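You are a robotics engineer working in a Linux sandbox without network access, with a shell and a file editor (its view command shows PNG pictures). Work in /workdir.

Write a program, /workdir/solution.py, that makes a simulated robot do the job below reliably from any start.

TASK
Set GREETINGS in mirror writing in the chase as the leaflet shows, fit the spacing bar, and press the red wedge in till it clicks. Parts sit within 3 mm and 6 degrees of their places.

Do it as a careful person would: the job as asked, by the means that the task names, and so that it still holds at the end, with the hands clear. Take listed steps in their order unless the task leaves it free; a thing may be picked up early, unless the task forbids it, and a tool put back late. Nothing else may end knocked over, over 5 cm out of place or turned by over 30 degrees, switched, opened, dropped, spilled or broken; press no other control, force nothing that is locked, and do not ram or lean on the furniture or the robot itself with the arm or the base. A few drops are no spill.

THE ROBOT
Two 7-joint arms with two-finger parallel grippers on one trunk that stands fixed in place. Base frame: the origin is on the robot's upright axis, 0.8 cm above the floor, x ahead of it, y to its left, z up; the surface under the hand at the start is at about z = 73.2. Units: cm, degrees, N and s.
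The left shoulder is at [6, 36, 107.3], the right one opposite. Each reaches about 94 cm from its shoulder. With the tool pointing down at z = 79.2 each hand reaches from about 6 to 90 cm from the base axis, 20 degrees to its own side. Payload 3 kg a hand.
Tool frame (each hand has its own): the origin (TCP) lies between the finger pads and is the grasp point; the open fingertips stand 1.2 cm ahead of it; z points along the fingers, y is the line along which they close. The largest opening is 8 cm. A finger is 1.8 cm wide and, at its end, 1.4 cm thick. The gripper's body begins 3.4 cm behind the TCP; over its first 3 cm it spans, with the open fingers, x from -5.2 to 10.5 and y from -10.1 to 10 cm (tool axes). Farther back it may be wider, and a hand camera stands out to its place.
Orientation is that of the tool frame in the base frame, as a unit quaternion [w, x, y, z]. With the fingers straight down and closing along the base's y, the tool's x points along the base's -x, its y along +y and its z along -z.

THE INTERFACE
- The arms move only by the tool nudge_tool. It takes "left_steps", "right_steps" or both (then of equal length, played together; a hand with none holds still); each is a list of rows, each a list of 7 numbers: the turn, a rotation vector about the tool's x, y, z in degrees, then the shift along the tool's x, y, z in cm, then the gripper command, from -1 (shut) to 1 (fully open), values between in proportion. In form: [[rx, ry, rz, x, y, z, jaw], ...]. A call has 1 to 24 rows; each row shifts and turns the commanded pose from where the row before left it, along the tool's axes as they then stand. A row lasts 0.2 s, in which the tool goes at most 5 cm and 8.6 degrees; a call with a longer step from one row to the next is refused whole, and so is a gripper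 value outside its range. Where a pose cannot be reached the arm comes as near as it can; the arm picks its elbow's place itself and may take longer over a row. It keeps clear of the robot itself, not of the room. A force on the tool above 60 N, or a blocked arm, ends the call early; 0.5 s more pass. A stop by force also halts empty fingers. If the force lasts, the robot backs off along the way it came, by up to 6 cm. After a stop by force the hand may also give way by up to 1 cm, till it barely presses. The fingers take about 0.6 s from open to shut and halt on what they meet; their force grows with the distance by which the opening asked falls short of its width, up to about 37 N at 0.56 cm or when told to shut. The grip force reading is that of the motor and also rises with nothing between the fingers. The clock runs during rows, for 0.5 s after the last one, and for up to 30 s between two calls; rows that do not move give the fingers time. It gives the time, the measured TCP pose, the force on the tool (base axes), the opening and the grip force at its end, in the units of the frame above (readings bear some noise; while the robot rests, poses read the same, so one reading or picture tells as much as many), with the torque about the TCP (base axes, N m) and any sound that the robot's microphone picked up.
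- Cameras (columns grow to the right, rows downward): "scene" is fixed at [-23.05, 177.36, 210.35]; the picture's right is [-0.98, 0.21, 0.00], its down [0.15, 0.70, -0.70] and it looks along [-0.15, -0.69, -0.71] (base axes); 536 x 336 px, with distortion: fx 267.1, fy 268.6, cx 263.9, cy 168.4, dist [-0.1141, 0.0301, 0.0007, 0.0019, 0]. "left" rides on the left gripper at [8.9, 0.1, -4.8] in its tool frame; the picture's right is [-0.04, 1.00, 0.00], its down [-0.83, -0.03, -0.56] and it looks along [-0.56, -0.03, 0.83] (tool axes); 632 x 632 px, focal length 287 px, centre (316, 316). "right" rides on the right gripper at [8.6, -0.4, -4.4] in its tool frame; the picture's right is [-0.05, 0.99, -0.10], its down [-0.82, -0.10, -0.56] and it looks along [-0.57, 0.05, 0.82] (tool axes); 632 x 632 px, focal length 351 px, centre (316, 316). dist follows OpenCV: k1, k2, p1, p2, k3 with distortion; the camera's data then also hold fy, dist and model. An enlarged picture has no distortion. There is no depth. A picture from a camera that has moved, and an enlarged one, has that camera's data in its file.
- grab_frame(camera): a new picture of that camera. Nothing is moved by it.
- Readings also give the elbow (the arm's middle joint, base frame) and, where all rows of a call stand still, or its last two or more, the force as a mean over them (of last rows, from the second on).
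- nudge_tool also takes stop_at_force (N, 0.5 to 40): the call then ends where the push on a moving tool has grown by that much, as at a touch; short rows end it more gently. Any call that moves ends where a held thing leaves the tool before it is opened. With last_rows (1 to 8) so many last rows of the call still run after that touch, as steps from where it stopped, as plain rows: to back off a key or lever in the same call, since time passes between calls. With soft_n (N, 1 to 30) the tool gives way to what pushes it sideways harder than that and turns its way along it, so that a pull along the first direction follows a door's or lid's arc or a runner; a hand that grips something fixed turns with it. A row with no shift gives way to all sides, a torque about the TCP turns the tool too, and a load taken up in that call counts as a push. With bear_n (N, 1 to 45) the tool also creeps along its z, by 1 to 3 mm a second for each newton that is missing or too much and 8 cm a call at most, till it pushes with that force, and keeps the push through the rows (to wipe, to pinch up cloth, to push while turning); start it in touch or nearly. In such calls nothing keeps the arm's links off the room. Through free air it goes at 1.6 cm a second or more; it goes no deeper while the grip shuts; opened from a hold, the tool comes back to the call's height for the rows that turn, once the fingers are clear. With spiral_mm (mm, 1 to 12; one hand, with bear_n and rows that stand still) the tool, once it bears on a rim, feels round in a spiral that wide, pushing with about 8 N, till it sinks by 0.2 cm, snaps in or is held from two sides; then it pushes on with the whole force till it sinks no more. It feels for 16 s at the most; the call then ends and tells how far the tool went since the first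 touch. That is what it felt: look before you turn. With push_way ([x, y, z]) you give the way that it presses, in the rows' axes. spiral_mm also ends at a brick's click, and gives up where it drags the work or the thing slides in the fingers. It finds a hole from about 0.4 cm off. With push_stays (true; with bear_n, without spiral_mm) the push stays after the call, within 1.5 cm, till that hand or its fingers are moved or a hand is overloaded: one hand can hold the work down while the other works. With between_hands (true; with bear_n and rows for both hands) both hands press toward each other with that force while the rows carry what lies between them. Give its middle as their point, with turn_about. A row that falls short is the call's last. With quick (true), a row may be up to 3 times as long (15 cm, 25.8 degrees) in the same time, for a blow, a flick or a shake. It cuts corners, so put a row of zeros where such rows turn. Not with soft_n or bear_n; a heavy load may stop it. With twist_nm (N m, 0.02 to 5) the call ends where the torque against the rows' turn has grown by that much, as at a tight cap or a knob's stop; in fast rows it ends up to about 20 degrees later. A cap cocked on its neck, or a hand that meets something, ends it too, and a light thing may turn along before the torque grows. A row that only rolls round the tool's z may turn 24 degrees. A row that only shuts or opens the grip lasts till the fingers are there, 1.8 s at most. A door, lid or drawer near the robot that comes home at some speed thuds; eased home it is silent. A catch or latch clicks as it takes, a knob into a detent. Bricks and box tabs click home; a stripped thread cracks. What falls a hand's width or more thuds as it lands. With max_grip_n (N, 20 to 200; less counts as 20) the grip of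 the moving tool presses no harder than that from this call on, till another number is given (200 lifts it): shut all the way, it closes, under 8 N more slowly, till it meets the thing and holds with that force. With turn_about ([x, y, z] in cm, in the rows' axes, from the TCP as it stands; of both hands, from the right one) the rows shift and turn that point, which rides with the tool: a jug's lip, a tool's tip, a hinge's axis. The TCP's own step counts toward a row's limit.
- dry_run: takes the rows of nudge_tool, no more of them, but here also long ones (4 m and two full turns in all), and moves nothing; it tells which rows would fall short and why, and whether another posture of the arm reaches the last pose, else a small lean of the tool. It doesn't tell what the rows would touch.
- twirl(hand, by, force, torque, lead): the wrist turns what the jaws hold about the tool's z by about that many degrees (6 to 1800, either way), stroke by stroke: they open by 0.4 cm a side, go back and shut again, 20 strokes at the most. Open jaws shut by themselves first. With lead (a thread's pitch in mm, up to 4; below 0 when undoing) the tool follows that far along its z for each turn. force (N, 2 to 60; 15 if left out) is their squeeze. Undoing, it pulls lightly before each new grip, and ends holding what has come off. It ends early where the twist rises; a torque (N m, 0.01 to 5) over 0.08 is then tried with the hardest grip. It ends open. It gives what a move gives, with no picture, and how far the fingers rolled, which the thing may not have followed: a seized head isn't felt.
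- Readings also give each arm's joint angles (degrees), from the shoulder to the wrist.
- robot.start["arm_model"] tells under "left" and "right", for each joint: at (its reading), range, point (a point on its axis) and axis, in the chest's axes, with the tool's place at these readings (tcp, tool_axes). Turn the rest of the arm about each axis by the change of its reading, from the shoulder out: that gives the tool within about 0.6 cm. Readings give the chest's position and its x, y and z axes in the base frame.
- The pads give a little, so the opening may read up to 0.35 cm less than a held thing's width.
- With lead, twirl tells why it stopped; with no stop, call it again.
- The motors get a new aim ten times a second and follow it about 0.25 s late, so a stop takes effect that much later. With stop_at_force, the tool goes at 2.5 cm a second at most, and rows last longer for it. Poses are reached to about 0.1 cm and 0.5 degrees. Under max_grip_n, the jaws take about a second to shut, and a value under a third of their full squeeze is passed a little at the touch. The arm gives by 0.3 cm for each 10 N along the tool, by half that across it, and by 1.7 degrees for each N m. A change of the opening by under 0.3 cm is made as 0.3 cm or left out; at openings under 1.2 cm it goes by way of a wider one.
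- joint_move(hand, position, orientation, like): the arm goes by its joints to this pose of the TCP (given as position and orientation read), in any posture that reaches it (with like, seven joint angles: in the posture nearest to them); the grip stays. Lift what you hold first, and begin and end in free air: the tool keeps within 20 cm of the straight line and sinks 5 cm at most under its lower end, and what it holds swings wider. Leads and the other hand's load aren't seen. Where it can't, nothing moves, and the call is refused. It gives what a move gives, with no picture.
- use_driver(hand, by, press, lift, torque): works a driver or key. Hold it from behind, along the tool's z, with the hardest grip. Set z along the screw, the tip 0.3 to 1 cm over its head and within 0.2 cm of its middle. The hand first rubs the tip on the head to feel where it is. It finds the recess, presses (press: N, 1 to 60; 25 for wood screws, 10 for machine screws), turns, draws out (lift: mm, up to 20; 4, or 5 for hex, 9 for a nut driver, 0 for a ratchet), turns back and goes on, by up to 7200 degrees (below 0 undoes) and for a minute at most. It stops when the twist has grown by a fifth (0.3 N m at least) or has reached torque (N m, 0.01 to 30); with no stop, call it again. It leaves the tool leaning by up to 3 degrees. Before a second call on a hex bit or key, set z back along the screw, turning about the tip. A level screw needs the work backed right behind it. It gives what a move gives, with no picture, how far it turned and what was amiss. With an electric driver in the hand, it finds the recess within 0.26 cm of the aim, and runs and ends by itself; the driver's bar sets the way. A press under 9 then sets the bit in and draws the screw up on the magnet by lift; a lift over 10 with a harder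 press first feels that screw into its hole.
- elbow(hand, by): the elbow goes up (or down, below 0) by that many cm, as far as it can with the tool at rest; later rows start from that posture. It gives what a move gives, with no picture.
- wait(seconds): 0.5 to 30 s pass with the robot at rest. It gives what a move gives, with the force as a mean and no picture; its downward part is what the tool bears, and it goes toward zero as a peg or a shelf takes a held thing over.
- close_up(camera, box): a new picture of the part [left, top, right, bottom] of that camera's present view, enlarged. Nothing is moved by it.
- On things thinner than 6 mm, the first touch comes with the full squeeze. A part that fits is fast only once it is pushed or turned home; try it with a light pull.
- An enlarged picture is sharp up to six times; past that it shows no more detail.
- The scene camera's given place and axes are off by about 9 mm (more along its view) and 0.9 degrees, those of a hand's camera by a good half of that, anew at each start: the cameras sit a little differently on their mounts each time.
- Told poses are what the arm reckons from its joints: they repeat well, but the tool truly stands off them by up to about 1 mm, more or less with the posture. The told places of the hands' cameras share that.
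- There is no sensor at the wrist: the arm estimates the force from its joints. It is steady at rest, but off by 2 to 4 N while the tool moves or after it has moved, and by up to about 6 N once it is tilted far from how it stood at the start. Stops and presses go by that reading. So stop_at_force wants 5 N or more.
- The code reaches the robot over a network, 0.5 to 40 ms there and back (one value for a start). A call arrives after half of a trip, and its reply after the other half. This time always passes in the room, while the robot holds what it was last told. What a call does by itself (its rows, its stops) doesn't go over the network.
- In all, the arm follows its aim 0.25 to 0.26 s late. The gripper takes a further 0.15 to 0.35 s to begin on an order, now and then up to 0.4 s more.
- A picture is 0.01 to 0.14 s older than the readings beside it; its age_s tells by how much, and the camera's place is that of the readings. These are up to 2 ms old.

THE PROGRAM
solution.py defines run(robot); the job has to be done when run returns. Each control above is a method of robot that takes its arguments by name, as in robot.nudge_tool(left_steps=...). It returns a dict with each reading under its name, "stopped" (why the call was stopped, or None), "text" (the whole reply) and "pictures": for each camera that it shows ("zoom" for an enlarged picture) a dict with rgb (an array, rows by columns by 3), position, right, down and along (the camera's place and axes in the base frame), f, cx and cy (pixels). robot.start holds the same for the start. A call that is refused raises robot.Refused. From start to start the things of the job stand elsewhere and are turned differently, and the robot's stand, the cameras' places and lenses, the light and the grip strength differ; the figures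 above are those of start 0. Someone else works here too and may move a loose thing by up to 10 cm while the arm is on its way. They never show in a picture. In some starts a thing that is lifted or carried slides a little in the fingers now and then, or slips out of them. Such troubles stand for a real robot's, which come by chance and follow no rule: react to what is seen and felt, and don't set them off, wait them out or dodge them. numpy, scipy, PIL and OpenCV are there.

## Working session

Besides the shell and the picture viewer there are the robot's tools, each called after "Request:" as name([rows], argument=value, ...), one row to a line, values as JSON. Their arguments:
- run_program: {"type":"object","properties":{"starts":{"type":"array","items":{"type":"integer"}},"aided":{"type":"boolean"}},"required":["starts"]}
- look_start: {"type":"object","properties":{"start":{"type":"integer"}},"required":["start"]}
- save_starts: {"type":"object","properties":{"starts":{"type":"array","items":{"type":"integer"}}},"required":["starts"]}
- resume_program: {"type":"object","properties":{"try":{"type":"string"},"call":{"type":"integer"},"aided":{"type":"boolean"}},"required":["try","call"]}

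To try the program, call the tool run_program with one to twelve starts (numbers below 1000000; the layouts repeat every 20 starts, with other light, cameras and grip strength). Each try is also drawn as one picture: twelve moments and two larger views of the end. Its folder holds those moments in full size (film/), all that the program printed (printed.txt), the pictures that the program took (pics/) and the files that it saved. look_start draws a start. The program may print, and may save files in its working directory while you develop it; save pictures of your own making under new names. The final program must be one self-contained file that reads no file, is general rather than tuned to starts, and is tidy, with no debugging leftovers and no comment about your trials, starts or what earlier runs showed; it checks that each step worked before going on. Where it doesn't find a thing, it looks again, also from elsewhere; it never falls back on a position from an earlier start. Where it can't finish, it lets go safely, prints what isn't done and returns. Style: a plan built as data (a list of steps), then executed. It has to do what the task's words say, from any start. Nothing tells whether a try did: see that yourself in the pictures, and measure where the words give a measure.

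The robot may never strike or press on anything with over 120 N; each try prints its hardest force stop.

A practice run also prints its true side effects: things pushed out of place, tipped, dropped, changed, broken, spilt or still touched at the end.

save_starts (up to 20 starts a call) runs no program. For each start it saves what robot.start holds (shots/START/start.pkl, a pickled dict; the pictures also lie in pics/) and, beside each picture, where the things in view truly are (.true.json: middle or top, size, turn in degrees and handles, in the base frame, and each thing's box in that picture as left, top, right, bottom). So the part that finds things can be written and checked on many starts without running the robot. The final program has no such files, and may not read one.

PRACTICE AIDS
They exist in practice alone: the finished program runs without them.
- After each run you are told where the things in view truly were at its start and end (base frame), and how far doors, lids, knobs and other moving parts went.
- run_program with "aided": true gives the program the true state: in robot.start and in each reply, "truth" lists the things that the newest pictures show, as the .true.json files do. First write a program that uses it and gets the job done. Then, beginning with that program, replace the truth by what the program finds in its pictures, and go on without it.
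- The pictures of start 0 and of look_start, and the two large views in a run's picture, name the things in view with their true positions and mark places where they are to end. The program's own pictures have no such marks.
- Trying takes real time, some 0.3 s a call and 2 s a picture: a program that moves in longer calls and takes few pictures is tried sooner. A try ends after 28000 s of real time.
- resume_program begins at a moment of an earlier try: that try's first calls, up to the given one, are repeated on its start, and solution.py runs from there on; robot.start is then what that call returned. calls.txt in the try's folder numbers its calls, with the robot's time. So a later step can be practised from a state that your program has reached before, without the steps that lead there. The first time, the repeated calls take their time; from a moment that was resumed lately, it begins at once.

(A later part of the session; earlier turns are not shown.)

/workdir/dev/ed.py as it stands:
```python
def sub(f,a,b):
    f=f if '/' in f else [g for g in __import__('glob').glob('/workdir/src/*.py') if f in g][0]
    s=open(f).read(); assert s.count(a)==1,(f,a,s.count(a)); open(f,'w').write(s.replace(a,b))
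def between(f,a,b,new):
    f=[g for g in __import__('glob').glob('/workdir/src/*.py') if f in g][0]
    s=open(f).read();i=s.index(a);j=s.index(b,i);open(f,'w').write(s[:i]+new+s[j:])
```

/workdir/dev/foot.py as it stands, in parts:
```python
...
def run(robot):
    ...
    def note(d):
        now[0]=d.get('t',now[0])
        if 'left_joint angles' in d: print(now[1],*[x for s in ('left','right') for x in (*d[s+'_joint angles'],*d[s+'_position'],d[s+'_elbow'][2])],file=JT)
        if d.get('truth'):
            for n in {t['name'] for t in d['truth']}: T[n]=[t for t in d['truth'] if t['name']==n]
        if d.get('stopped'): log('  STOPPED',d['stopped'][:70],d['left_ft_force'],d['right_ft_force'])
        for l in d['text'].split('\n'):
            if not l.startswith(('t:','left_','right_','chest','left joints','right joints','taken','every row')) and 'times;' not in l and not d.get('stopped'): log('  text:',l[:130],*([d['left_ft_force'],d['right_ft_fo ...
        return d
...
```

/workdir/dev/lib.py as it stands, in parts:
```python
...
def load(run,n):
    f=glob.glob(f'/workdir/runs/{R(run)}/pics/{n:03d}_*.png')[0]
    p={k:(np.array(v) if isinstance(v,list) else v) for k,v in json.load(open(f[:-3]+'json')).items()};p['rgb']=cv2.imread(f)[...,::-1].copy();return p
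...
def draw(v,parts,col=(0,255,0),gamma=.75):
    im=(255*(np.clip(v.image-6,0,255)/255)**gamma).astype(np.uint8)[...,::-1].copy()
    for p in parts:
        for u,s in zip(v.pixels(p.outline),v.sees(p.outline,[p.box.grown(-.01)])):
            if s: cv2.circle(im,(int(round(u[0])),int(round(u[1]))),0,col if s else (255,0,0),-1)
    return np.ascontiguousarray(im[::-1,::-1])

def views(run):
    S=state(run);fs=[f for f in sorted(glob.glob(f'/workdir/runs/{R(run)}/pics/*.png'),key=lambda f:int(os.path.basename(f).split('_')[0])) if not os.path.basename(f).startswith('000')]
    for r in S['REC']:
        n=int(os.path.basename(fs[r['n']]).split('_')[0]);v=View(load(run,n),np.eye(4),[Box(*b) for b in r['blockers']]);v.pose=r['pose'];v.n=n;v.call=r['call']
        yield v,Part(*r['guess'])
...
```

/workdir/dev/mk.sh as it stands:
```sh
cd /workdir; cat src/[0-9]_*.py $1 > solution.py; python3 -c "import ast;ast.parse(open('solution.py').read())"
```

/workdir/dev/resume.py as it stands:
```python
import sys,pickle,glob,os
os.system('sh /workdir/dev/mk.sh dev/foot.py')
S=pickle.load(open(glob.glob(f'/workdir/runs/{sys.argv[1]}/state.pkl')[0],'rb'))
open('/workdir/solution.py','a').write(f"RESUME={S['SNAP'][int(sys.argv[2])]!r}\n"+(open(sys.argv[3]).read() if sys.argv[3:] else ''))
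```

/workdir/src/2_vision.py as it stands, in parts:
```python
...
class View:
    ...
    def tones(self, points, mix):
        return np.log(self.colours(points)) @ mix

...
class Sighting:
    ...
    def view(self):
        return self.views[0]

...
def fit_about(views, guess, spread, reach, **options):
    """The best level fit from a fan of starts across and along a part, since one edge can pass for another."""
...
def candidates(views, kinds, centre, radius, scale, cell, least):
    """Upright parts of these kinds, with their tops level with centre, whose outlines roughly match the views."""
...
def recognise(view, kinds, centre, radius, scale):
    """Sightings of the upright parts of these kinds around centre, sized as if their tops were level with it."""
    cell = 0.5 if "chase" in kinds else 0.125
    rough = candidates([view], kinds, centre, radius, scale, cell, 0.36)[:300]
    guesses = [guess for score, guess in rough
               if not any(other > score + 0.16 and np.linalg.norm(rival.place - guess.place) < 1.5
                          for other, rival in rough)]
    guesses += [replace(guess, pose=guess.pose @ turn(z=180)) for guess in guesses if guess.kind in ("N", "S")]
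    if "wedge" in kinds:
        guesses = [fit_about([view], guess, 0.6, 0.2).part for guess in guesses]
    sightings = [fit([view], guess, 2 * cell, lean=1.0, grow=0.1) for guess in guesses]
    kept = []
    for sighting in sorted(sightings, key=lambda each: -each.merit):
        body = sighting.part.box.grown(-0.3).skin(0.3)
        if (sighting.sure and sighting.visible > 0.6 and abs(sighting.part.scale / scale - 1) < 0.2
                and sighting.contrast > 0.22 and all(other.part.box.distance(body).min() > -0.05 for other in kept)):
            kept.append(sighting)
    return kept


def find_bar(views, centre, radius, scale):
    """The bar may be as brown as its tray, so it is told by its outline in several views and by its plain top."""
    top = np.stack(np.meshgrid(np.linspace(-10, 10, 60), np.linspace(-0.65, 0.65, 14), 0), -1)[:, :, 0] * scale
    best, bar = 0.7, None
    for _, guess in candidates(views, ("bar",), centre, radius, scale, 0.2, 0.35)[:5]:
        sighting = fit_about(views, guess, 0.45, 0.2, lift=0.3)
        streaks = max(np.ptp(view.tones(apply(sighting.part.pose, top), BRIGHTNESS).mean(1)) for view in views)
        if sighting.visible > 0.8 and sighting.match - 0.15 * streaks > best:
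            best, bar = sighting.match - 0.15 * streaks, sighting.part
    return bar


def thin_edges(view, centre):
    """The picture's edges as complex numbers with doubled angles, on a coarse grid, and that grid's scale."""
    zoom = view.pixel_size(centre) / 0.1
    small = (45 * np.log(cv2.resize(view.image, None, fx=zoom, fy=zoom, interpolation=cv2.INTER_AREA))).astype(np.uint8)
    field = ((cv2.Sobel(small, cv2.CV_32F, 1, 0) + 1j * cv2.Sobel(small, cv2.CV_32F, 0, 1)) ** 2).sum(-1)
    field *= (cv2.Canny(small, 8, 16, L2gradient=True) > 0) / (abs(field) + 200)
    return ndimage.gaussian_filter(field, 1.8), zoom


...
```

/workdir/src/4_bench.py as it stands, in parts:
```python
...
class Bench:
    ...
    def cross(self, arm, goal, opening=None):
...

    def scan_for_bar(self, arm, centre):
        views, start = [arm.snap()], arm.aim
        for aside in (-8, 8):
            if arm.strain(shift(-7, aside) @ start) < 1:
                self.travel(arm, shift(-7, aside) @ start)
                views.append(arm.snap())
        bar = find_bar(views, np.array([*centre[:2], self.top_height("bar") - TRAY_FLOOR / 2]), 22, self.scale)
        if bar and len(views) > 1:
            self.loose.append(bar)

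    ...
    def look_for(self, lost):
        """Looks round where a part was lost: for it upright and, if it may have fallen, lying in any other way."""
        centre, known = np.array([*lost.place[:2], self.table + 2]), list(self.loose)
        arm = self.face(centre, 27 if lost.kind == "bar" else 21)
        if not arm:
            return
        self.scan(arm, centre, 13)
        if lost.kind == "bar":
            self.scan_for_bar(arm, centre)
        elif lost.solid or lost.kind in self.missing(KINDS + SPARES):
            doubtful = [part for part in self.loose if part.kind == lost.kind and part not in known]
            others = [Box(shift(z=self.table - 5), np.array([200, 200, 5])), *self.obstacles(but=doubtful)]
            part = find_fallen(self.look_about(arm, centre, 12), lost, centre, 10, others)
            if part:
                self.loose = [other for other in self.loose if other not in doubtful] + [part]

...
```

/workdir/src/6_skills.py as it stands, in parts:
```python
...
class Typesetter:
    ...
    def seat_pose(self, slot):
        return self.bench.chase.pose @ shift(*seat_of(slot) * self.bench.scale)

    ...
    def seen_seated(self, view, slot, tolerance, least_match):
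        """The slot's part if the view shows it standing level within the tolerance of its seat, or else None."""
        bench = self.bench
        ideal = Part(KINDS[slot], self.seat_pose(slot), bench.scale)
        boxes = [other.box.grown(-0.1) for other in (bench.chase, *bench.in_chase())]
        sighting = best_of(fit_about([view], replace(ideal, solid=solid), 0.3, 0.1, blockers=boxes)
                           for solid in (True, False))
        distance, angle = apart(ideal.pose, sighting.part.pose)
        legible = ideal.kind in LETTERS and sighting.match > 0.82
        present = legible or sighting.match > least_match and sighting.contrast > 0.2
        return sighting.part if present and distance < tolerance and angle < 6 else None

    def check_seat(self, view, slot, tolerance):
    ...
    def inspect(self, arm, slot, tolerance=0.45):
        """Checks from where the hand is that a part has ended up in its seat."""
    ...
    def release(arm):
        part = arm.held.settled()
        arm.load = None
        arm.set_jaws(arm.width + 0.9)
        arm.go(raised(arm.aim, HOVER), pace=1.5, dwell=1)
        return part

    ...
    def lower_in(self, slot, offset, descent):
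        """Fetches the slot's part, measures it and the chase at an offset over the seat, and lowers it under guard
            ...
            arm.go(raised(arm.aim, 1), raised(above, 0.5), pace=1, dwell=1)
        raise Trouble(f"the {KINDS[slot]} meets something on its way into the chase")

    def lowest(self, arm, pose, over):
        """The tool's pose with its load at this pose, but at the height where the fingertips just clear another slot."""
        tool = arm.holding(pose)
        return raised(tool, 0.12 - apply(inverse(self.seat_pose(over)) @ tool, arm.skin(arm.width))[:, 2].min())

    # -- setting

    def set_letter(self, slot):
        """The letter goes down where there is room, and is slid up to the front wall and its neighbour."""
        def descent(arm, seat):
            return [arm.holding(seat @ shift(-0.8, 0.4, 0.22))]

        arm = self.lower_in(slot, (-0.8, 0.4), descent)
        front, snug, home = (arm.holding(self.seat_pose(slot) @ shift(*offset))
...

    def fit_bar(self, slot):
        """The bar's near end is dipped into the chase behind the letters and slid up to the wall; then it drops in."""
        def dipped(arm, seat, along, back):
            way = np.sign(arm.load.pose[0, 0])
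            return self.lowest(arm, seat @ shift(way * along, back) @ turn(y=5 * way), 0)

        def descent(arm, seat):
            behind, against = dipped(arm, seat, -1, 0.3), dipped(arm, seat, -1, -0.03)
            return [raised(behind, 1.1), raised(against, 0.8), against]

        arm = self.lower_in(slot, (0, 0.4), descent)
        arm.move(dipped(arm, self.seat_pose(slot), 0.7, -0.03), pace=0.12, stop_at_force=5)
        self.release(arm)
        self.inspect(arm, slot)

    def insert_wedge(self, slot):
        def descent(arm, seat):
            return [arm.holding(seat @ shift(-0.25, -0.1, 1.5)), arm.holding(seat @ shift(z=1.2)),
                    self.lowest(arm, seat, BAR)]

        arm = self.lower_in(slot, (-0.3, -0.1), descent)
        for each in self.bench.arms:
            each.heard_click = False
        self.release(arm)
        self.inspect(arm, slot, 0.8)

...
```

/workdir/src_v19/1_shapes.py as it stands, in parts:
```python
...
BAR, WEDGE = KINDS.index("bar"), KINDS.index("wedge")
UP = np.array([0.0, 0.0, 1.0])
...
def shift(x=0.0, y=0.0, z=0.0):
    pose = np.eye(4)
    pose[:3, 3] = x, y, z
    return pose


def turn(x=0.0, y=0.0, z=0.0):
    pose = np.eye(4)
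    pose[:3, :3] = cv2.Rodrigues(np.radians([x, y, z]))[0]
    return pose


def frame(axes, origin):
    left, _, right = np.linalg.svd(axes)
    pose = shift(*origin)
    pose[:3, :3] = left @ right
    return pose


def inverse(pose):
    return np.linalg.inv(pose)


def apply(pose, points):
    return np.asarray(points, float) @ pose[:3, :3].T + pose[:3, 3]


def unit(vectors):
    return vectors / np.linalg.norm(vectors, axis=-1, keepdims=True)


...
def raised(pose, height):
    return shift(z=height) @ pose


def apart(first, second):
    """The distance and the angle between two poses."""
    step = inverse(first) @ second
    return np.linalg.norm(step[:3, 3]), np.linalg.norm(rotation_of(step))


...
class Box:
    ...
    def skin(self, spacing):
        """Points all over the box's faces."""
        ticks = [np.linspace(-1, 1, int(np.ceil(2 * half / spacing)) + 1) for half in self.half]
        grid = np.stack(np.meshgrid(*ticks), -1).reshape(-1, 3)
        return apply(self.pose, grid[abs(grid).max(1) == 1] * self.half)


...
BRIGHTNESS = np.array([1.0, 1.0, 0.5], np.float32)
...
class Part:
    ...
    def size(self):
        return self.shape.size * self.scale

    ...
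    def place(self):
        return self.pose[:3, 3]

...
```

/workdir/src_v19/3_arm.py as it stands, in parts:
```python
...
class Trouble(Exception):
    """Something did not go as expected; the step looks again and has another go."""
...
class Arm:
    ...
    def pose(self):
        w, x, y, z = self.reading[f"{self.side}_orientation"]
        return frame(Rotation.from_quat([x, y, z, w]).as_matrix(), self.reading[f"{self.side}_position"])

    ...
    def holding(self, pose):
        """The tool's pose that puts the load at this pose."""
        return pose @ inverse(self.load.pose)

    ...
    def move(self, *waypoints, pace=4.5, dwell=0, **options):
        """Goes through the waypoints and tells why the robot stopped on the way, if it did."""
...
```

View /workdir/out/a.png

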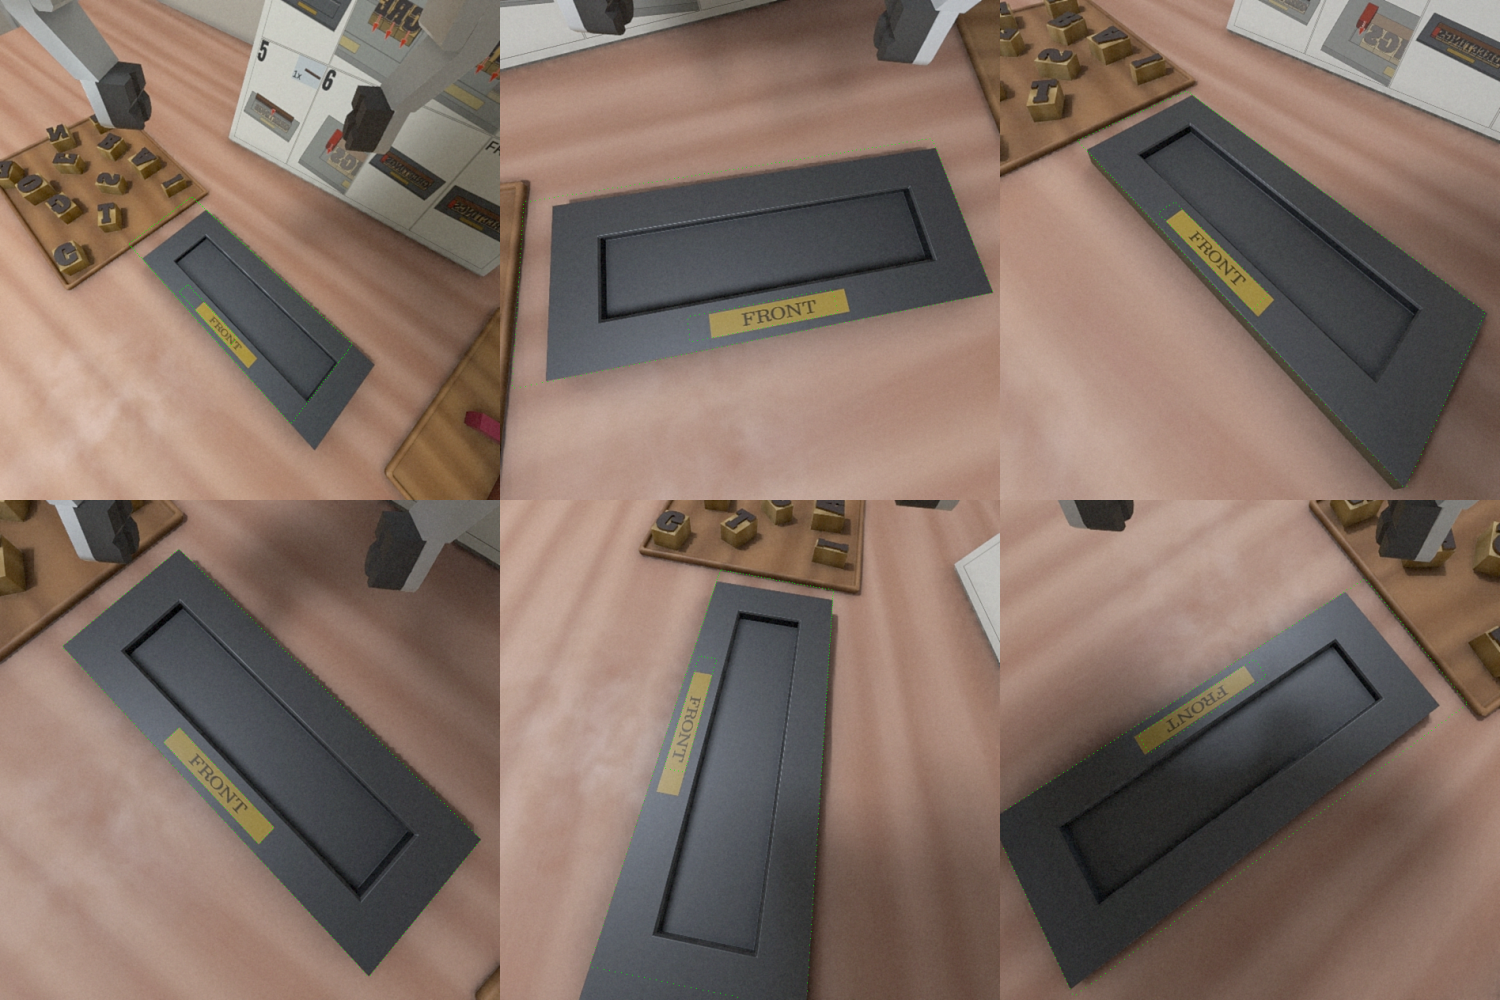

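```bash
cd /workdir && cat > /tmp/e.py <<'E'
exec(open('dev/ed.py').read())
sub('2_','''    cell = 0.5 if "chase" in kinds else 0.125
    rough = candidates([view], kinds, centre, radius, scale, cell, 0.36)[:300]
''','''    cell, sizes = (0.5, (0.9, 0.95, 1.0, 1.05, 1.1)) if "chase" in kinds else (0.125, (1.0,))
    rough = [entry for size in sizes
             for entry in candidates([view], kinds, centre, radius, size * scale, cell, 0.36)[:300]]
''')
E
python3 /tmp/e.py; for d in runs/016* runs/017* runs/019* runs/020*; do echo -n "${d##*_} "; awk '/fit the spacing/{f=1} /put the red/{f=0} f' $d/log.txt | grep "STOPPED\|pick bar\|SEAT bar" | sed 's/.*pick bar \(.*\) cost.*/\1/; s/.*stopped in \(row [0-9]*\).*muc/\1/; s/.*SEAT bar 0.45//; s/lie0>0//' | tr '\n' ' '; echo; done; ls runs/020_start80/pics | grep png | awk -F_ '$1>440 && $1<520' | tr '\n' ' '; cat > /tmp/t.py <<'E'
exec(open('dev/lib.py').read())
ims=[]
for v,g in views('20_start80'):
    if 376<v.call<400 or 420<v.call<432:
        print(v.call,v.n,g.kind); ims.append(cv2.resize(draw(v,[g]),(500,500),interpolation=cv2.INTER_AREA))
ims=(ims+[ims[0]*0]*8)[:8]
cv2.imwrite('out/a.png',np.vstack([np.hstack(ims[:4]),np.hstack(ims[4:])]))
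E
python3 /tmp/t.py
```

```text
start0 right final q180 tilt-0 461s #319   STOPPED stopped in row 15 (right hand): the force on the tool changed by as mu [1.1, 0.8, -0.4] [0.5, 2.0, 1.5]  [ 0.03 -0.02] -0.1 m0.92 v0.82  
start11 right final q180 tilt-0 400s #284   STOPPED stopped in row 15 (right hand): the force on the tool changed by as mu [-0.4, -0.9, 1.1] [0.3, 0.7, -3.2]  [-0.03  0.02] 0.3 m0.82 v0.85  
start21 right final q-0 tilt-0 545s #372   STOPPED stopped in row 15 (right hand): the force on the tool changed by as mu [0.7, -2.9, 1.0] [-2.7, 0.4, 0.4]  [-0.03 -0.01] -0.0 m0.91 v0.83  
start23 right final q180 tilt-0 571s #390   STOPPED stopped in row 13 (right hand): the force on the tool changed by as mu [0.2, 0.0, -0.9] [1.5, -0.5, 1.2]  [-0.01  0.01] 0.1 m0.87 v1.00  
start42 right final q-0 tilt-0 469s #329   STOPPED stopped in row 15 (right hand): the force on the tool changed by as mu [-0.5, 0.8, 1.2] [0.8, 0.0, 0.3]  [0.05 0.01] 0.1 m0.83 v1.00 c0.47  
start44 
start45 right final q-0 tilt-0 534s #358   STOPPED stopped in row 12 (right hand): the force on the tool changed by as mu [1.7, 0.7, 0.6] [0.6, 1.6, -0.7]  [-0.03  0.  ] -0.1 m0.86 v0.83 c0.49  
start46 right final q180 tilt-0 593s #401   STOPPED stopped in row 14 (right hand): the force on the tool changed by as mu [1.4, 2.4, 0.6] [1.1, 1.3, -1.5]  [-0.05 -0.01] 0.1 m0.80 v0.88 c0.63  
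start47 right final q180 tilt-0 453s #319   STOPPED stopped in row 15 (right hand): the force on the tool changed by as mu [1.3, 0.1, -0.6] [1.4, 0.0, -1.4]  [-0.03  0.01] 0.1 m0.84 v1.00 c0.68  
start48 right final q180 tilt-0 376s #262   STOPPED stopped in row 15 (right hand): the force on the tool changed by as mu [0.0, -0.1, -1.1] [0.3, 2.0, 0.1]  [-0.01  0.02] -0.1 m0.92 v1.00 c0.49  
start49 right final q-0 tilt-0 592s #400   STOPPED stopped in row 15 (right hand): the force on the tool changed by as mu [-1.4, -0.4, -0.1] [0.7, 2.3, 0.7]  [ 0.   -0.01] 0.0 m0.88 v0.79 c0.42  
start50 right final q-0 tilt-0 407s #284   STOPPED stopped in row 15 (right hand): the force on the tool changed by as mu [0.0, -1.8, -1.3] [-0.3, 0.4, -1.5]  [ 0.01 -0.02] 0.1 m0.88 v0.88 c0.44  
start52 right final q180 tilt-0 378s #267   STOPPED stopped in row 14 (right hand): the force on the tool changed by as mu [0.2, 0.0, 0.0] [2.1, 0.9, -1.1]  [0.02 0.02] 0.1 m0.87 v1.00 c0.66  
start53 right final q180 tilt-0 480s #328   STOPPED stopped in row 15 (right hand): the force on the tool changed by as mu [-2.8, -1.2, 3.5] [2.4, 0.6, -2.5]  [ 0.02 -0.04] 0.0 m0.93 v0.88 c0.77  
start54 right final q180 tilt-0 414s #297   STOPPED stopped in row 15 (right hand): the force on the tool changed by as mu [-0.5, 0.4, -0.1] [2.3, 0.4, -0.9]  [0.05 0.02] 0.2 m0.88 v0.78 c0.49  
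start55 right final q180 tilt-0 614s #419   STOPPED stopped in row 15 (right hand): the force on the tool changed by as mu [-2.5, 0.7, -0.3] [-0.3, 0.6, -1.5]  [0.08 0.02] -0.0 m0.83 v1.00 c0.46  
start64 right final q180 tilt-0  1051s #555   STOPPED stopped in row 14 (right hand): the force on the tool changed by as mu [1.0, 1.0, -1.4] [-0.4, 0.0, 2.3]  [-0.14  0.05] -0.0 m0.97 v0.86 c0.68  
start71 right final q180 tilt-0  836s #490   STOPPED stopped in row 12 (right hand): the force on the tool changed by as mu [-1.8, -0.9, 2.0] [-0.1, 0.5, -1.6]  [0.05 0.04] 0.1 m0.90 v1.00 c0.61  
start76 right final q180 tilt-0  781s #426   STOPPED stopped in row 15 (right hand): the force on the tool changed by as mu [-2.8, -0.8, -0.7] [-0.6, -0.5, -1.5]  [0.05 0.03] 0.1 m0.89 v1.00 c0.47  
start77 right final q-0 tilt-0  1107s #567   STOPPED stopped in row 13 (right hand): the force on the tool changed by as mu [0.3, -1.5, -0.2] [2.1, -1.2, 0.0]  [0.01 0.01] -0.1 m0.91 v1.00 c0.62  
start78 
start79 right final q180 tilt-0  772s #418   STOPPED stopped in row 14 (right hand): the force on the tool changed by as mu [0.3, -0.5, -0.3] [1.3, 0.5, -1.8]  [ 0.02 -0.04] 0.1 m0.88 v1.00 c0.47  
start80 right final q-0 tilt-0  row 6 [2.8, 0.6, 1.5] [0.5, 2.4, 1.6]  [ 0.45 -0.  ] -0.1 m0.68 v0.83 c0.59  
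start81 right final q-0 tilt-0  523s #360   STOPPED stopped in row 15 (right hand): the force on the tool changed by as mu [-0.8, 0.3, -0.3] [1.4, 0.1, -0.7]  [-0.08  0.04] -0.1 m0.91 v0.83 c0.40  
start82 
start83 right final q-0 tilt-0  610s #411   STOPPED stopped in row 15 (right hand): the force on the tool changed by as mu [-1.0, -0.7, -0.5] [1.0, -1.0, -0.9]  [ 0.02 -0.01] 0.0 m0.79 v0.86 c0.46  
start84 right final q180 tilt-0  686s #429   STOPPED stopped in row 15 (right hand): the force on the tool changed by as mu [0.0, -0.1, 0.3] [-1.1, 1.2, 0.3]  [0.02 0.04] 0.1 m0.96 v0.86 c0.65  
start85 right final q180 tilt-0   [-0.01  0.  ] 0.3 m0.86 v1.00 c0.72  
start86 right final q180 tilt-0  588s #393   STOPPED stopped in row 15 (right hand): the force on the tool changed by as mu [-0.5, 2.3, -0.9] [0.4, 2.1, -1.8]  [0.04 0.05] 0.2 m0.92 v1.00 c0.74  
start87 right final q180 tilt-0  500s #331   STOPPED stopped in row 15 (right hand): the force on the tool changed by as mu [1.1, -0.6, 0.3] [2.0, -0.1, -1.0]  [-0.01 -0.02] 0.0 m0.90 v0.87 c0.47  
start88 right final q-0 tilt-0  375s #266   STOPPED stopped in row 14 (right hand): the force on the tool changed by as mu [-0.1, -0.1, -1.3] [1.0, 2.5, 1.1]  [ 0.   -0.01] 0.1 m0.90 v1.00 c0.56  
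start89 right final q-0 tilt-0  593s #403   STOPPED stopped in row 13 (right hand): the force on the tool changed by as mu [-1.3, -1.0, 1.5] [1.8, 2.6, 0.6]  [-0.    0.03] -0.2 m0.93 v0.82 c0.60  
442_right.png 443_zoom.png 449_right.png 450_zoom.png 458_zoom.png 465_right.png 467_right.png 468_zoom.png 472_zoom.png 480_right.png 481_zoom.png 487_right.png 488_zoom.png 496_zoom.png 504_right.png 506_right.png 507_zoom.png 510_zoom.png 518_right.png 519_zoom.png 377 420 chase
378 421 bar
386 429 chase
387 430 bar
398 442 chase
399 443 wedge
421 465 chase
423 467 chase
424 468 G
```

View /workdir/out/a.png

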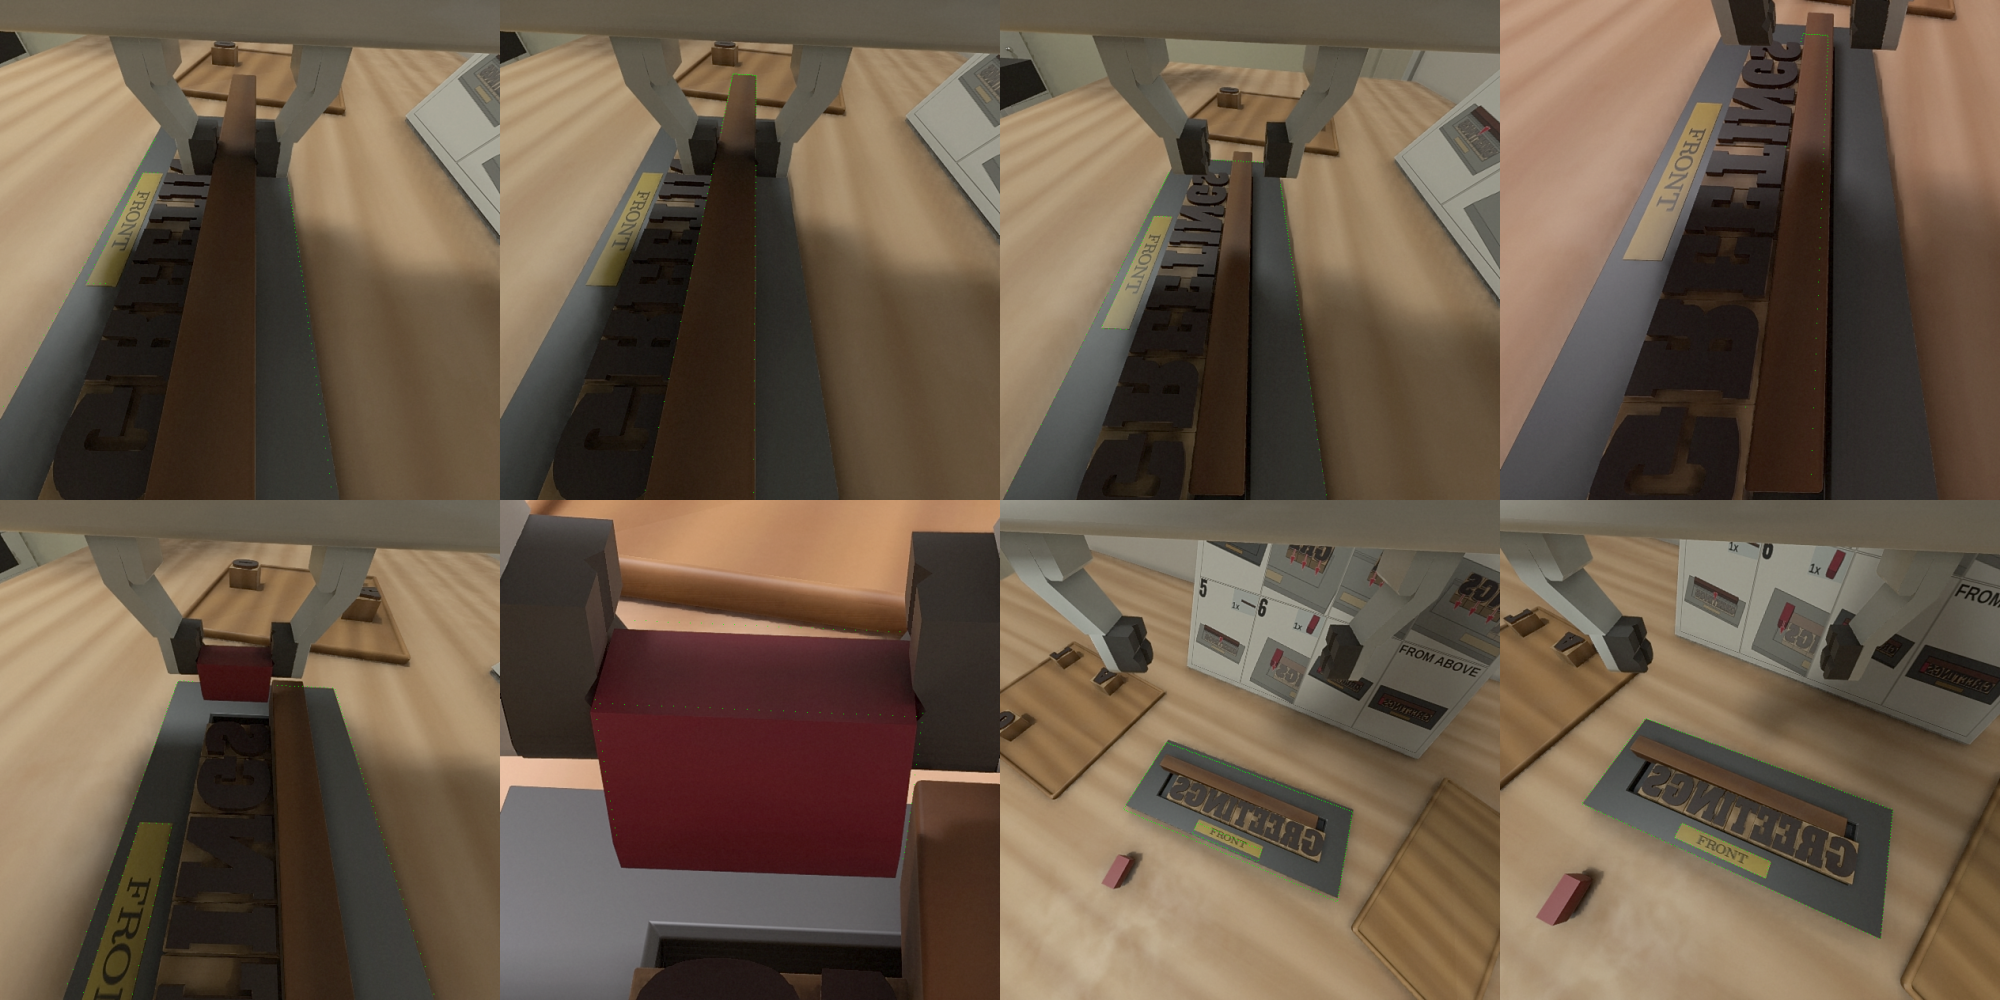

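```bash
cd /workdir && awk '$2>594 && $2<607' runs/020_start80/calls.txt; awk '$1>=378 && $1<=385 {print $1,$20,$21,$22}' runs/020_start80/joints.txt; for s in 81 83 89; do n=$(awk '/fit the spacing/{f=1} f&&/STOPPED/{print substr($2,2);exit}' runs/020_start$s/log.txt); awk -v n=$n '$1>=n-1 && $1<=n {printf "%s %s %s %s | ", $1,$20,$21,$22}' runs/020_start$s/joints.txt; grep -A4 "pick bar" runs/020_start$s/log.txt | grep chase; done
```

```text
376 596.3 s nudge_tool
377 596.3 s grab_frame
378 596.4 s grab_frame
379 597.3 s nudge_tool
380 598.0 s nudge_tool
381 598.7 s nudge_tool
382 600.8 s nudge_tool
383 602.5 s nudge_tool
384 604.0 s nudge_tool
385 605.5 s nudge_tool
386 605.5 s grab_frame
387 605.6 s close_up
388 606.8 s dry_run
379 69.54 -14.23 79.1
380 69.66 -14.23 79.1
381 69.63 -14.41 79.07
382 69.24 -13.4 77.55
383 69.22 -13.56 77.59
384 69.2 -13.66 77.56
385 69.23 -13.63 82.01
359 75.23 -12.97 77.92 | 360 75.46 -14.2 77.89 | 514s #354   chase m0.97 v0.39 [ 73.96 -14.12  75.16] -79.83 0.00
526s #363   chase m0.93 v0.56 [ 73.97 -14.08  75.15] -79.85 0.00
410 76.97 -29.55 78.51 | 411 76.19 -30.61 78.56 | 602s #405   chase m0.99 v0.46 [ 75.01 -29.34  75.76] -126.07 0.00
613s #414   chase m0.96 v0.59 [ 75.02 -29.36  75.77] -126.07 0.00
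402 77.52 -16.63 78.76 | 403 77.85 -17.71 78.74 | 585s #397   chase m0.98 v0.46 [ 76.19 -18.01  75.96] -73.86 0.00
596s #406   chase m0.98 v0.62 [ 76.21 -18.    75.99] -73.90 0.00
```

```bash
cd /workdir && grep "SEAT bar" runs/020_start80/log.txt | cut -c1-80; grep -h "SEAT bar 0.3" runs/01[6-9]*/log.txt runs/020*/log.txt | cut -d' ' -f6- | tr '\n' ';'
```

```text
606s #387  SEAT bar 0.45 [ 0.45 -0.  ] -0.1 m0.68 v0.83 c0.59 
648s #424  SEAT bar 0.45 [-0.35  0.12] -0.9 m0.88 v1.00 c0.65 
692s #461  SEAT bar 0.45 [-0.18  0.14] -1.2 m0.87 v1.00 c0.63 
736s #498  SEAT bar 0.45 [-0.34  0.14] -1.2 m0.88 v1.00 c0.63 
774s #530  SEAT bar 0.45 [-0.18  0.11] -1.0 m0.87 v1.00 c0.65 
896s #598  SEAT bar 0.45 [-0.2   0.14] -1.2 m0.88 v1.00 c0.65 
940s #635  SEAT bar 0.45 [-0.19  0.13] -1.1 m0.88 v1.00 c0.66 
0.3 [ 0.01 -0.08] 0.1 m0.95 v1.00 ;0.3 [ 0.01 -0.05] 0.1 m0.93 v1.00 ;0.3 [-0.01 -0.06] -0.1 m0.86 v1.00 ;0.3 [-0.03 -0.01] -0.0 m0.91 v0.97 ;0.3 [0.01 0.01] 0.0 m0.87 v1.00 c0.50 ;0.3 [-0.01 -0.03] -0.1 m0.94 v1.00 c0.53 ;0.3 [-0.02 -0.04] -0.0 m0.93 v0.99 c0.66 ;0.3 [-0.02 -0.02] -0.0 m0.92 v1.00 c0.70 ;0.3 [ 0.02 -0.01] 0.1 m0.88 v1.00 c0.51 ;0.3 [ 0.01 -0.04] 0.1 m0.91 v1.00 c0.46 ;0.3 [ 0.01 -0.03] 0.1 m0.96 v1.00 c0.57 ;0.3 [-0.    0.02] 0.1 m0.95 v1.00 c0.69 ;0.3 [ 0.   -0.05] 0.0 m0.93 v1.00 c0.83 ;0.3 [-0.04 -0.03] -0.1 m0.86 v1.00 c0.50 ;0.3 [ 0. -0.] -0.2 m0.90 v1.00 c0.50 ;0.3 [0.05 0.01] 0.1 m0.91 v1.00 c0.74 ;0.3 [ 0.04 -0.  ] -0.0 m0.86 v1.00 c0.62 ;0.3 [0.05 0.03] 0.1 m0.91 v1.00 c0.51 ;0.3 [-0.01 -0.03] -0.1 m0.93 v1.00 c0.65 ;0.3 [ 0.   -0.02] -0.1 m0.93 v1.00 c0.55 ;0.3 [-0.02 -0.03] -0.2 m0.96 v1.00 c0.47 ;0.3 [-0.03 -0.03] -0.0 m0.93 v1.00 c0.52 ;0.3 [ 0.02 -0.  ] 0.1 m0.89 v1.00 c0.74 ;0.3 [-0.02 -0.02] 0.2 m0.90 v1.00 c0.73 ;0.3 [0.02 0.03] 0.0 m0.92 v0.94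 c0.72 ;0.3 [-0.01 -0.06] -0.0 m0.96 v1.00 c0.53 ;0.3 [ 0.02 -0.04] 0.1 m0.91 v1.00 c0.57 ;0.3 [ 0.   -0.03] -0.2 m0.91 v1.00 c0.63 ;
```

```bash
cd /workdir && cat > /tmp/e.py <<'E'
exec(open('dev/ed.py').read())
between('2_','def find_bar','def thin_edges','''def pitched(bar, eye, rise):
    """The bar that looks much the same from eye, but has one end higher and the other lower."""
    ends = apply(bar.pose, np.outer([-0.5, 0.5], bar.size * [1, 0, 0]))
    ends += (eye - ends) / (eye - ends)[:, 2:] * [[-rise], [rise]]
    along = unit(ends[1] - ends[0])
    across = np.cross(UP, along)
    return replace(bar, pose=frame(np.column_stack([along, across, np.cross(along, across)]), ends.mean(0)))


def find_bar(views, centre, radius, scale, fallen):
    """The bar may be as brown as its tray, so it is told by its outline in several views and by its plain top.
    If it has fallen, it may lie on something or lean on it."""
    guesses = [guess for _, guess in candidates(views, ("bar",), centre, radius, scale, 0.2, 0.35)[:5]]
    for lift in (0.2, 0.9, 1.6, 2.3, 3.0) if fallen else ():
        for _, guess in candidates(views[:1], ("bar",), centre + lift * UP, radius, scale, 0.2, 0.35)[:3]:
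            guesses += [pitched(guess, views[0].eye, rise) for rise in (-1.6, -0.8, 0, 0.8, 1.6)]
    top = np.stack(np.meshgrid(np.linspace(-10, 10, 60), np.linspace(-0.65, 0.65, 14), 0), -1)[:, :, 0] * scale
    best, bar = 0.7, None
    for guess in guesses:
        sighting = fit_about(views, guess, 0.45, 0.2, lift=0.3, lean=2.0 * fallen)
        streaks = max(np.ptp(view.tones(apply(sighting.part.pose, top), BRIGHTNESS).mean(1)) for view in views)
        if sighting.visible > 0.8 and sighting.match - 0.15 * streaks > best:
            best, bar = sighting.match - 0.15 * streaks, sighting.part
    return bar


''')
sub('4_','def scan_for_bar(self, arm, centre):','def scan_for_bar(self, arm, centre, fallen=False):')
sub('4_','22, self.scale)','22, self.scale, fallen)')
sub('4_','''            self.scan_for_bar(arm, centre)
        elif''','''            self.scan_for_bar(arm, centre, lost.solid)
        elif''')
sub('6_','''        return sighting.part if present and distance < tolerance and angle < 6 else None
''','''        limits = (0.22, 0.6) if slot == BAR else (tolerance, 6)
        return sighting.part if present and np.less(apart(ideal.pose, sighting.part.pose), limits).all() else None
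''')
sub('6_','''        distance, angle = apart(ideal.pose, sighting.part.pose)
''','')
sub('6_','''        arm.move(dipped(arm, self.seat_pose(slot), 0.7, -0.03), pace=0.12, stop_at_force=5)
        self.release(arm)
''','''        for ease in (0, 0.08, 0.16, 0.24):
            home, beyond = (raised(dipped(arm, self.seat_pose(slot), along, ease / 4), ease) for along in (0, 0.7))
            if not arm.move(home, pace=0.15, stop_at_force=9):
                break
        else:
            raise Trouble("the bar does not slide up to the wall")
        arm.move(beyond, pace=0.12, stop_at_force=5)
        self.release(arm)
''')
sub('dev/foot.py',"d[s+'_elbow'][2])],file=JT)","d[s+'_elbow'][2])],*d['left_ft_force'],*d['right_ft_force'],file=JT)")
E
python3 /tmp/e.py; python3 dev/resume.py 020_start80 365
```

```text
(no output)
```

Request:
resume_program(try="020_start80", call=365, aided=true)

```text
start 80: the program crashed; ended at 575 s after 0 calls; force stops 0; side effects: none; picture: runs/021_start80/film.png
truly, at the start (base frame, cm): type chase middle [67.6, -14.5, 74.1], turned -91.0 degrees; letter g block middle [72.4, 20.9, 74.8], turned 16.0 degrees; letter r block middle [66.1, 11.3, 74.8], turned 167.0 degrees; letter e block middle [70.4, 10.6, 74.8], turned -125.0 degrees; letter e block middle [67.9, 27.9, 74.8], turned 16.0 degrees; letter t block middle [67.2, 15.9, 74.8], turned 69.0 degrees; letter i block middle [78.9, 8.0, 74.8], turned 20.0 degrees; letter n block middle [75.3, 24.8, 74.8], turned 144.0 degrees; letter g block middle [80.5, 20.8, 74.8], turned 114.0 degrees; letter s block middle [72.5, 15.0, 74.8], turned -13.0 degrees; spacing bar middle [68.1, -43.7, 74.6], turned -12.0 degrees; red wedge middle [68.5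, -38.1, 74.6], turned 109.0 degrees; letter o block middle [66.8, 22.6, 74.9], turned -102.0 degrees; furniture tray middle [68.7, -41.6, 73.6], turned -115.0 degrees; type tray middle [73.1, 18.6, 73.6], turned -102.0 degrees; type leaflet middle [96.1, -17.4, 86.5], turned -96.0 degrees
truly, at the end (base frame, cm): type chase middle [67.6, -14.5, 74.1], turned -91.0 degrees; letter g block middle [66.5, -24.0, 75.1], turned -91.0 degrees; letter r block middle [66.6, -21.5, 75.1], turned -91.0 degrees; letter e block middle [66.6, -19.3, 75.1], turned -91.0 degrees; letter e block middle [66.7, -17.3, 75.1], turned -91.0 degrees; letter t block middle [66.7, -15.2, 75.1], turned -91.0 degrees; letter i block middle [66.7, -13.5, 75.1], turned 89.0 degrees; letter n block middle [66.8, -11.5, 75.1], turned -91.0 degrees; letter g block middle [66.9, -8.8, 75.1], turned -91.0 degrees; letter s block middle [66.9, -6.4, 75.1], turned -91.0 degrees; spacing bar middle [68.1, -43.7, 74.6], turned -12.0 degrees; red wedge middle [68.5, -38.1, 74.6], turned 109.0 degrees; letter a block middle [79.5, 14.6, 74.8], turned 81.0 degrees; type tray middle [73.1, 18.6, 73.6], turned -102.0 degrees; letter o block middle [66.8, 22.6, 74.9], turned -102.0 degrees; type leaflet middle [96.1, -17.4, 86.5], turned -96.0 degrees
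Traceback (most recent call last):
  File "solution.py", line 1843, in run
    T={};DR=[];STEP=[0];RNG=np.random.default_rng(int(robot.start['pictures']['left']['rgb'].sum()))
                                                      ~~~~~~~~~~~~~~~~~~~~~~~^^^^^^^^
KeyError: 'left'
```

```bash
cd /workdir && sed -i "s/default_rng(int(robot.start\['pictures'\]\['left'\]\['rgb'\].sum()))/default_rng(None if RESUME else int(robot.start['pictures']['left']['rgb'].sum()))/" dev/foot.py && python3 dev/resume.py 020_start80 365
```

```text
(no output)
```

Request:
resume_program(try="020_start80", call=365, aided=true)

```text
start 80: the program ran to its end; ended at 664 s after 69 calls; force stops 0; side effects: none; picture: runs/022_start80/film.png
truly, at the start (base frame, cm): type chase middle [67.6, -14.5, 74.1], turned -91.0 degrees; letter g block middle [72.4, 20.9, 74.8], turned 16.0 degrees; letter r block middle [66.1, 11.3, 74.8], turned 167.0 degrees; letter e block middle [70.4, 10.6, 74.8], turned -125.0 degrees; letter e block middle [67.9, 27.9, 74.8], turned 16.0 degrees; letter t block middle [67.2, 15.9, 74.8], turned 69.0 degrees; letter i block middle [78.9, 8.0, 74.8], turned 20.0 degrees; letter n block middle [75.3, 24.8, 74.8], turned 144.0 degrees; letter g block middle [80.5, 20.8, 74.8], turned 114.0 degrees; letter s block middle [72.5, 15.0, 74.8], turned -13.0 degrees; spacing bar middle [68.1, -43.7, 74.6], turned -12.0 degrees; red wedge middle [68.5, -38.1, 74.6], turned 109.0 degrees; letter o block middle [66.8, 22.6, 74.9], turned -102.0 degrees; furniture tray middle [68.7, -41.6, 73.6], turned -115.0 degrees; type tray middle [73.1, 18.6, 73.6], turned -102.0 degrees; type leaflet middle [96.1, -17.4, 86.5], turned -96.0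 degrees
truly, at the end (base frame, cm): type chase middle [67.6, -14.5, 74.1], turned -91.0 degrees; letter g block middle [66.5, -24.0, 75.1], turned -91.0 degrees; letter r block middle [66.6, -21.5, 75.1], turned -91.0 degrees; letter e block middle [66.6, -19.3, 75.1], turned -91.0 degrees; letter e block middle [66.7, -17.3, 75.1], turned -91.0 degrees; letter t block middle [66.7, -15.2, 75.1], turned -91.0 degrees; letter i block middle [66.7, -13.5, 75.1], turned 89.0 degrees; letter n block middle [66.8, -11.5, 75.1], turned -91.0 degrees; letter g block middle [66.8, -8.8, 75.1], turned -91.0 degrees; letter s block middle [66.9, -6.4, 75.1], turned -91.0 degrees; spacing bar middle [69.3, -14.6, 74.9], turned -91.0 degrees; red wedge middle [67.0, -4.5, 75.0], turned 89.0 degrees; furniture tray middle [68.7, -41.6, 73.6], turned -115.0 degrees; letter o block middle [66.8, 22.6, 74.9], turned -102.0 degrees; red t-shirt middle [64.3, -76.2, 77.2], its own corners (two of the hem, then the upper outer ends) [[63.3, -72.8, 73.8], [61.7, -75.0, 73.8], [65.3, -83.9, 73.8], [58.7, -65.7, 73.8]], the middle of its top edge [67.9, -71.4, 73.8], 20% lying open; shirt basket middle [63.9, -76.2, 75.9], turned -96.0 degrees
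Done: the type is set, the bar is in and the wedge has clicked.
```

```bash
cd /workdir && cut -c1-170 runs/022_start80/log.txt | head -24; awk '$1>=12 && $1<=26 {print $1,$20,$21,$22,"|",$27,$28,$29}' runs/022_start80/joints.txt
```

```text
575s #0 == fit the spacing bar
585s #4    barfit 1 m0.92 v1.00 truth err [-0.09  0.07 -0.16] 179.8 tilt 0
585s #4   scan 13 bw bar truth err [-0.09  0.07 -0.16] 179.8 tilt 0
593s #10  pick bar right final q-0 tilt-0 lie0>0 cost 0.4 True [ 68.01 -43.63  75.39] w 1.61
596s #12   chase m0.98 v0.46 [ 67.6  -14.5   74.82] -91.00 0.00
596s #13   load m0.97 [0.07 0.01 0.59] 0.6 truth err [ 0.02 -0.04 -0.19] 0.3 tilt 0
603s #18   STOPPED stopped in row 6 (right hand): the force on the tool changed by as muc [2.6, 0.2, -0.7] [0.3, 1.2, 0.7]
605s #19   STOPPED stopped in row 7 (right hand): the force on the tool changed by as muc [2.6, -0.3, -0.6] [0.7, -2.7, 0.9]
608s #21   STOPPED stopped in row 6 (right hand): the force on the tool changed by as muc [2.6, -0.1, -0.4] [1.8, -1.2, 1.0]
611s #24   chase m0.94 v0.59 [ 67.62 -14.51  74.86] -91.06 0.00
611s #25    barfit 1 m0.96 v1.00 truth err [-0.03  0.04 -0.04] 0.2 tilt 0
611s #25    barfit 1 m0.96 v1.00 truth err [-0.03  0.04 -0.04] 0.2 tilt 0
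611s #25  SEAT bar 0.45 [0.01 0.02] 0.2 m0.96 v1.00 c0.64 
611s #25 == put the red wedge in its gap
615s #28   scan 7 w wedge truth err [-0.05  0.05 -0.04] 0.3 tilt 0
621s #33  pick wedge right final q-0 tilt-0 lie0>0 cost 0.3 True [ 68.45 -38.05  75.56] w 2.96
625s #35   chase m0.88 v0.47 [ 67.62 -14.47  74.84] -91.00 0.00
625s #36   load m1.00 [0.3  0.03 0.45] 0.1 truth err [-0.02 -0.01 -0.04] -179.8 tilt 0
633s #43   chase m0.91 v0.54 [ 67.62 -14.45  74.85] -91.00 0.00
633s #44  SEAT wedge 0.8 [-0.1  -0.03] 0.7 m0.79 v0.74 c0.64 
633s #44 == press the wedge in till it clicks
635s #46   chase m0.93 v0.55 [ 67.62 -14.45  74.85] -91.01 0.00
640s #50   STOPPED stopped in row 8 (right hand): the force on the tool changed by as muc [2.9, 1.2, -0.4] [0.2, -2.0, 1.9]
650s #61   text: heard: snap [2.9, 1.2, -0.5] [-17.9, -11.4, 43.1]
14 69.58 -14.36 79.23 | 0.7 -1.7 1.8
15 69.66 -14.49 79.2 | 0.7 -2.1 1.0
16 69.56 -14.46 79.09 | 1.1 -1.6 1.5
17 69.23 -13.46 77.49 | 0.8 -2.3 1.6
18 69.23 -13.57 77.56 | 0.3 1.2 0.7
19 69.2 -13.87 77.57 | 0.7 -2.7 0.9
20 69.23 -14.49 77.61 | 0.2 -2.7 1.5
21 69.18 -14.79 77.61 | 1.8 -1.2 1.0
22 69.18 -14.79 77.61 | 1.8 -2.0 1.6
23 69.25 -14.8 82.1 | 0.7 -2.6 0.8
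```

```bash
cd /workdir && cat > /tmp/e.py <<'E'
exec(open('dev/ed.py').read())
between('6_','    def lowest','    # -- setting','''    def lowest(self, arm, pose, over, gap):
        """The tool's pose with its load at this pose, but at the height where the fingertips clear another slot."""
        tool = arm.holding(pose)
        return raised(tool, gap - apply(inverse(self.seat_pose(over)) @ tool, arm.skin(arm.width))[:, 2].min())

''')
between('6_','    def fit_bar','    def insert_wedge','''    def fit_bar(self, slot):
        """The bar's near end is dipped into the chase behind the letters and slid up to the wall; then it drops in."""
        def dipped(arm, seat, along, back, gap=0.25):
            way = np.sign(arm.load.pose[0, 0])
            dip = np.degrees(0.95 / (arm.load.size[0] / 2 + arm.load.place[0]))
            return self.lowest(arm, seat @ shift(way * along, back) @ turn(y=way * dip), 0, gap)

        def descent(arm, seat):
            behind, against = dipped(arm, seat, -1, 0.3), dipped(arm, seat, -1, -0.03)
            return [raised(behind, 1.0), raised(against, 0.7), against]

        arm = self.lower_in(slot, (0, 0.4), descent)
        for back, gap in ((-0.02, 0.25), (0.02, 0.33), (0.05, 0.4), (-0.05, 0.45)):
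            home, beyond = (dipped(arm, self.seat_pose(slot), along, back, gap) for along in (0, 0.7))
            if not arm.move(home, pace=0.15, stop_at_force=9):
                break
        else:
            raise Trouble("the bar does not slide up to the wall")
        arm.move(beyond, pace=0.12, stop_at_force=5)
        self.release(arm)
        self.inspect(arm, slot)

''')
sub('6_','self.lowest(arm, seat, BAR)','self.lowest(arm, seat, BAR, 0.12)')
E
python3 /tmp/e.py; cat > /tmp/j.py <<'E'
import glob,sys,numpy as np
np.set_printoptions(suppress=True,linewidth=170)
for d in sorted(glob.glob(f'/workdir/runs/{int(sys.argv[1]):03d}_*')):
    J=np.loadtxt(d+'/joints.txt');print(d[-8:],end=' ')
    for o in (1,12):
        print('|',*[f'{J[:,o+k].min():.0f}..{J[:,o+k].max():.0f}' for k in (0,1,2,4)],'elb',J[:,o+10].min().round(),end=' ')
    print()
E
cp /tmp/j.py dev/joints.py; python3 dev/joints.py 20; sh dev/mk.sh dev/foot.py
```

```text
_start80 | -18..33 -20..78 -12..33 -38..15 elb 107.0 | -132..56 -27..69 -41..118 -63..27 elb 111.0 
_start81 | -2..52 -32..77 -56..12 -34..41 elb 108.0 | -39..26 -22..68 -11..33 -39..14 elb 112.0 
_start82 | -14..22 -20..58 -15..19 -37..15 elb 117.0 | -14..14 -20..60 -6..20 -38..11 elb 116.0 
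_start83 | -10..56 -29..74 -49..21 -28..61 elb 108.0 | -150..7 -84..66 -2..144 -45..76 elb 106.0 
_start84 | -6..37 -22..65 -25..12 -31..15 elb 113.0 | -56..40 -28..74 -6..53 -59..26 elb 110.0 
_start85 | -9..69 -36..74 -58..15 -37..38 elb 108.0 | -150..32 -75..71 -8..149 -48..64 elb 110.0 
_start86 | -13..54 -23..74 -36..22 -28..22 elb 108.0 | -46..24 -22..71 -7..43 -48..16 elb 111.0 
_start87 | -22..35 -21..58 -16..30 -32..14 elb 118.0 | -19..42 -22..71 -24..39 -42..22 elb 110.0 
_start88 | -14..45 -29..72 -41..14 -31..33 elb 109.0 | -13..32 -20..72 -14..21 -37..0 elb 109.0 
_start89 | -18..30 -21..72 -15..26 -30..15 elb 109.0 | -14..51 -26..68 -42..17 -35..26 elb 112.0 
```

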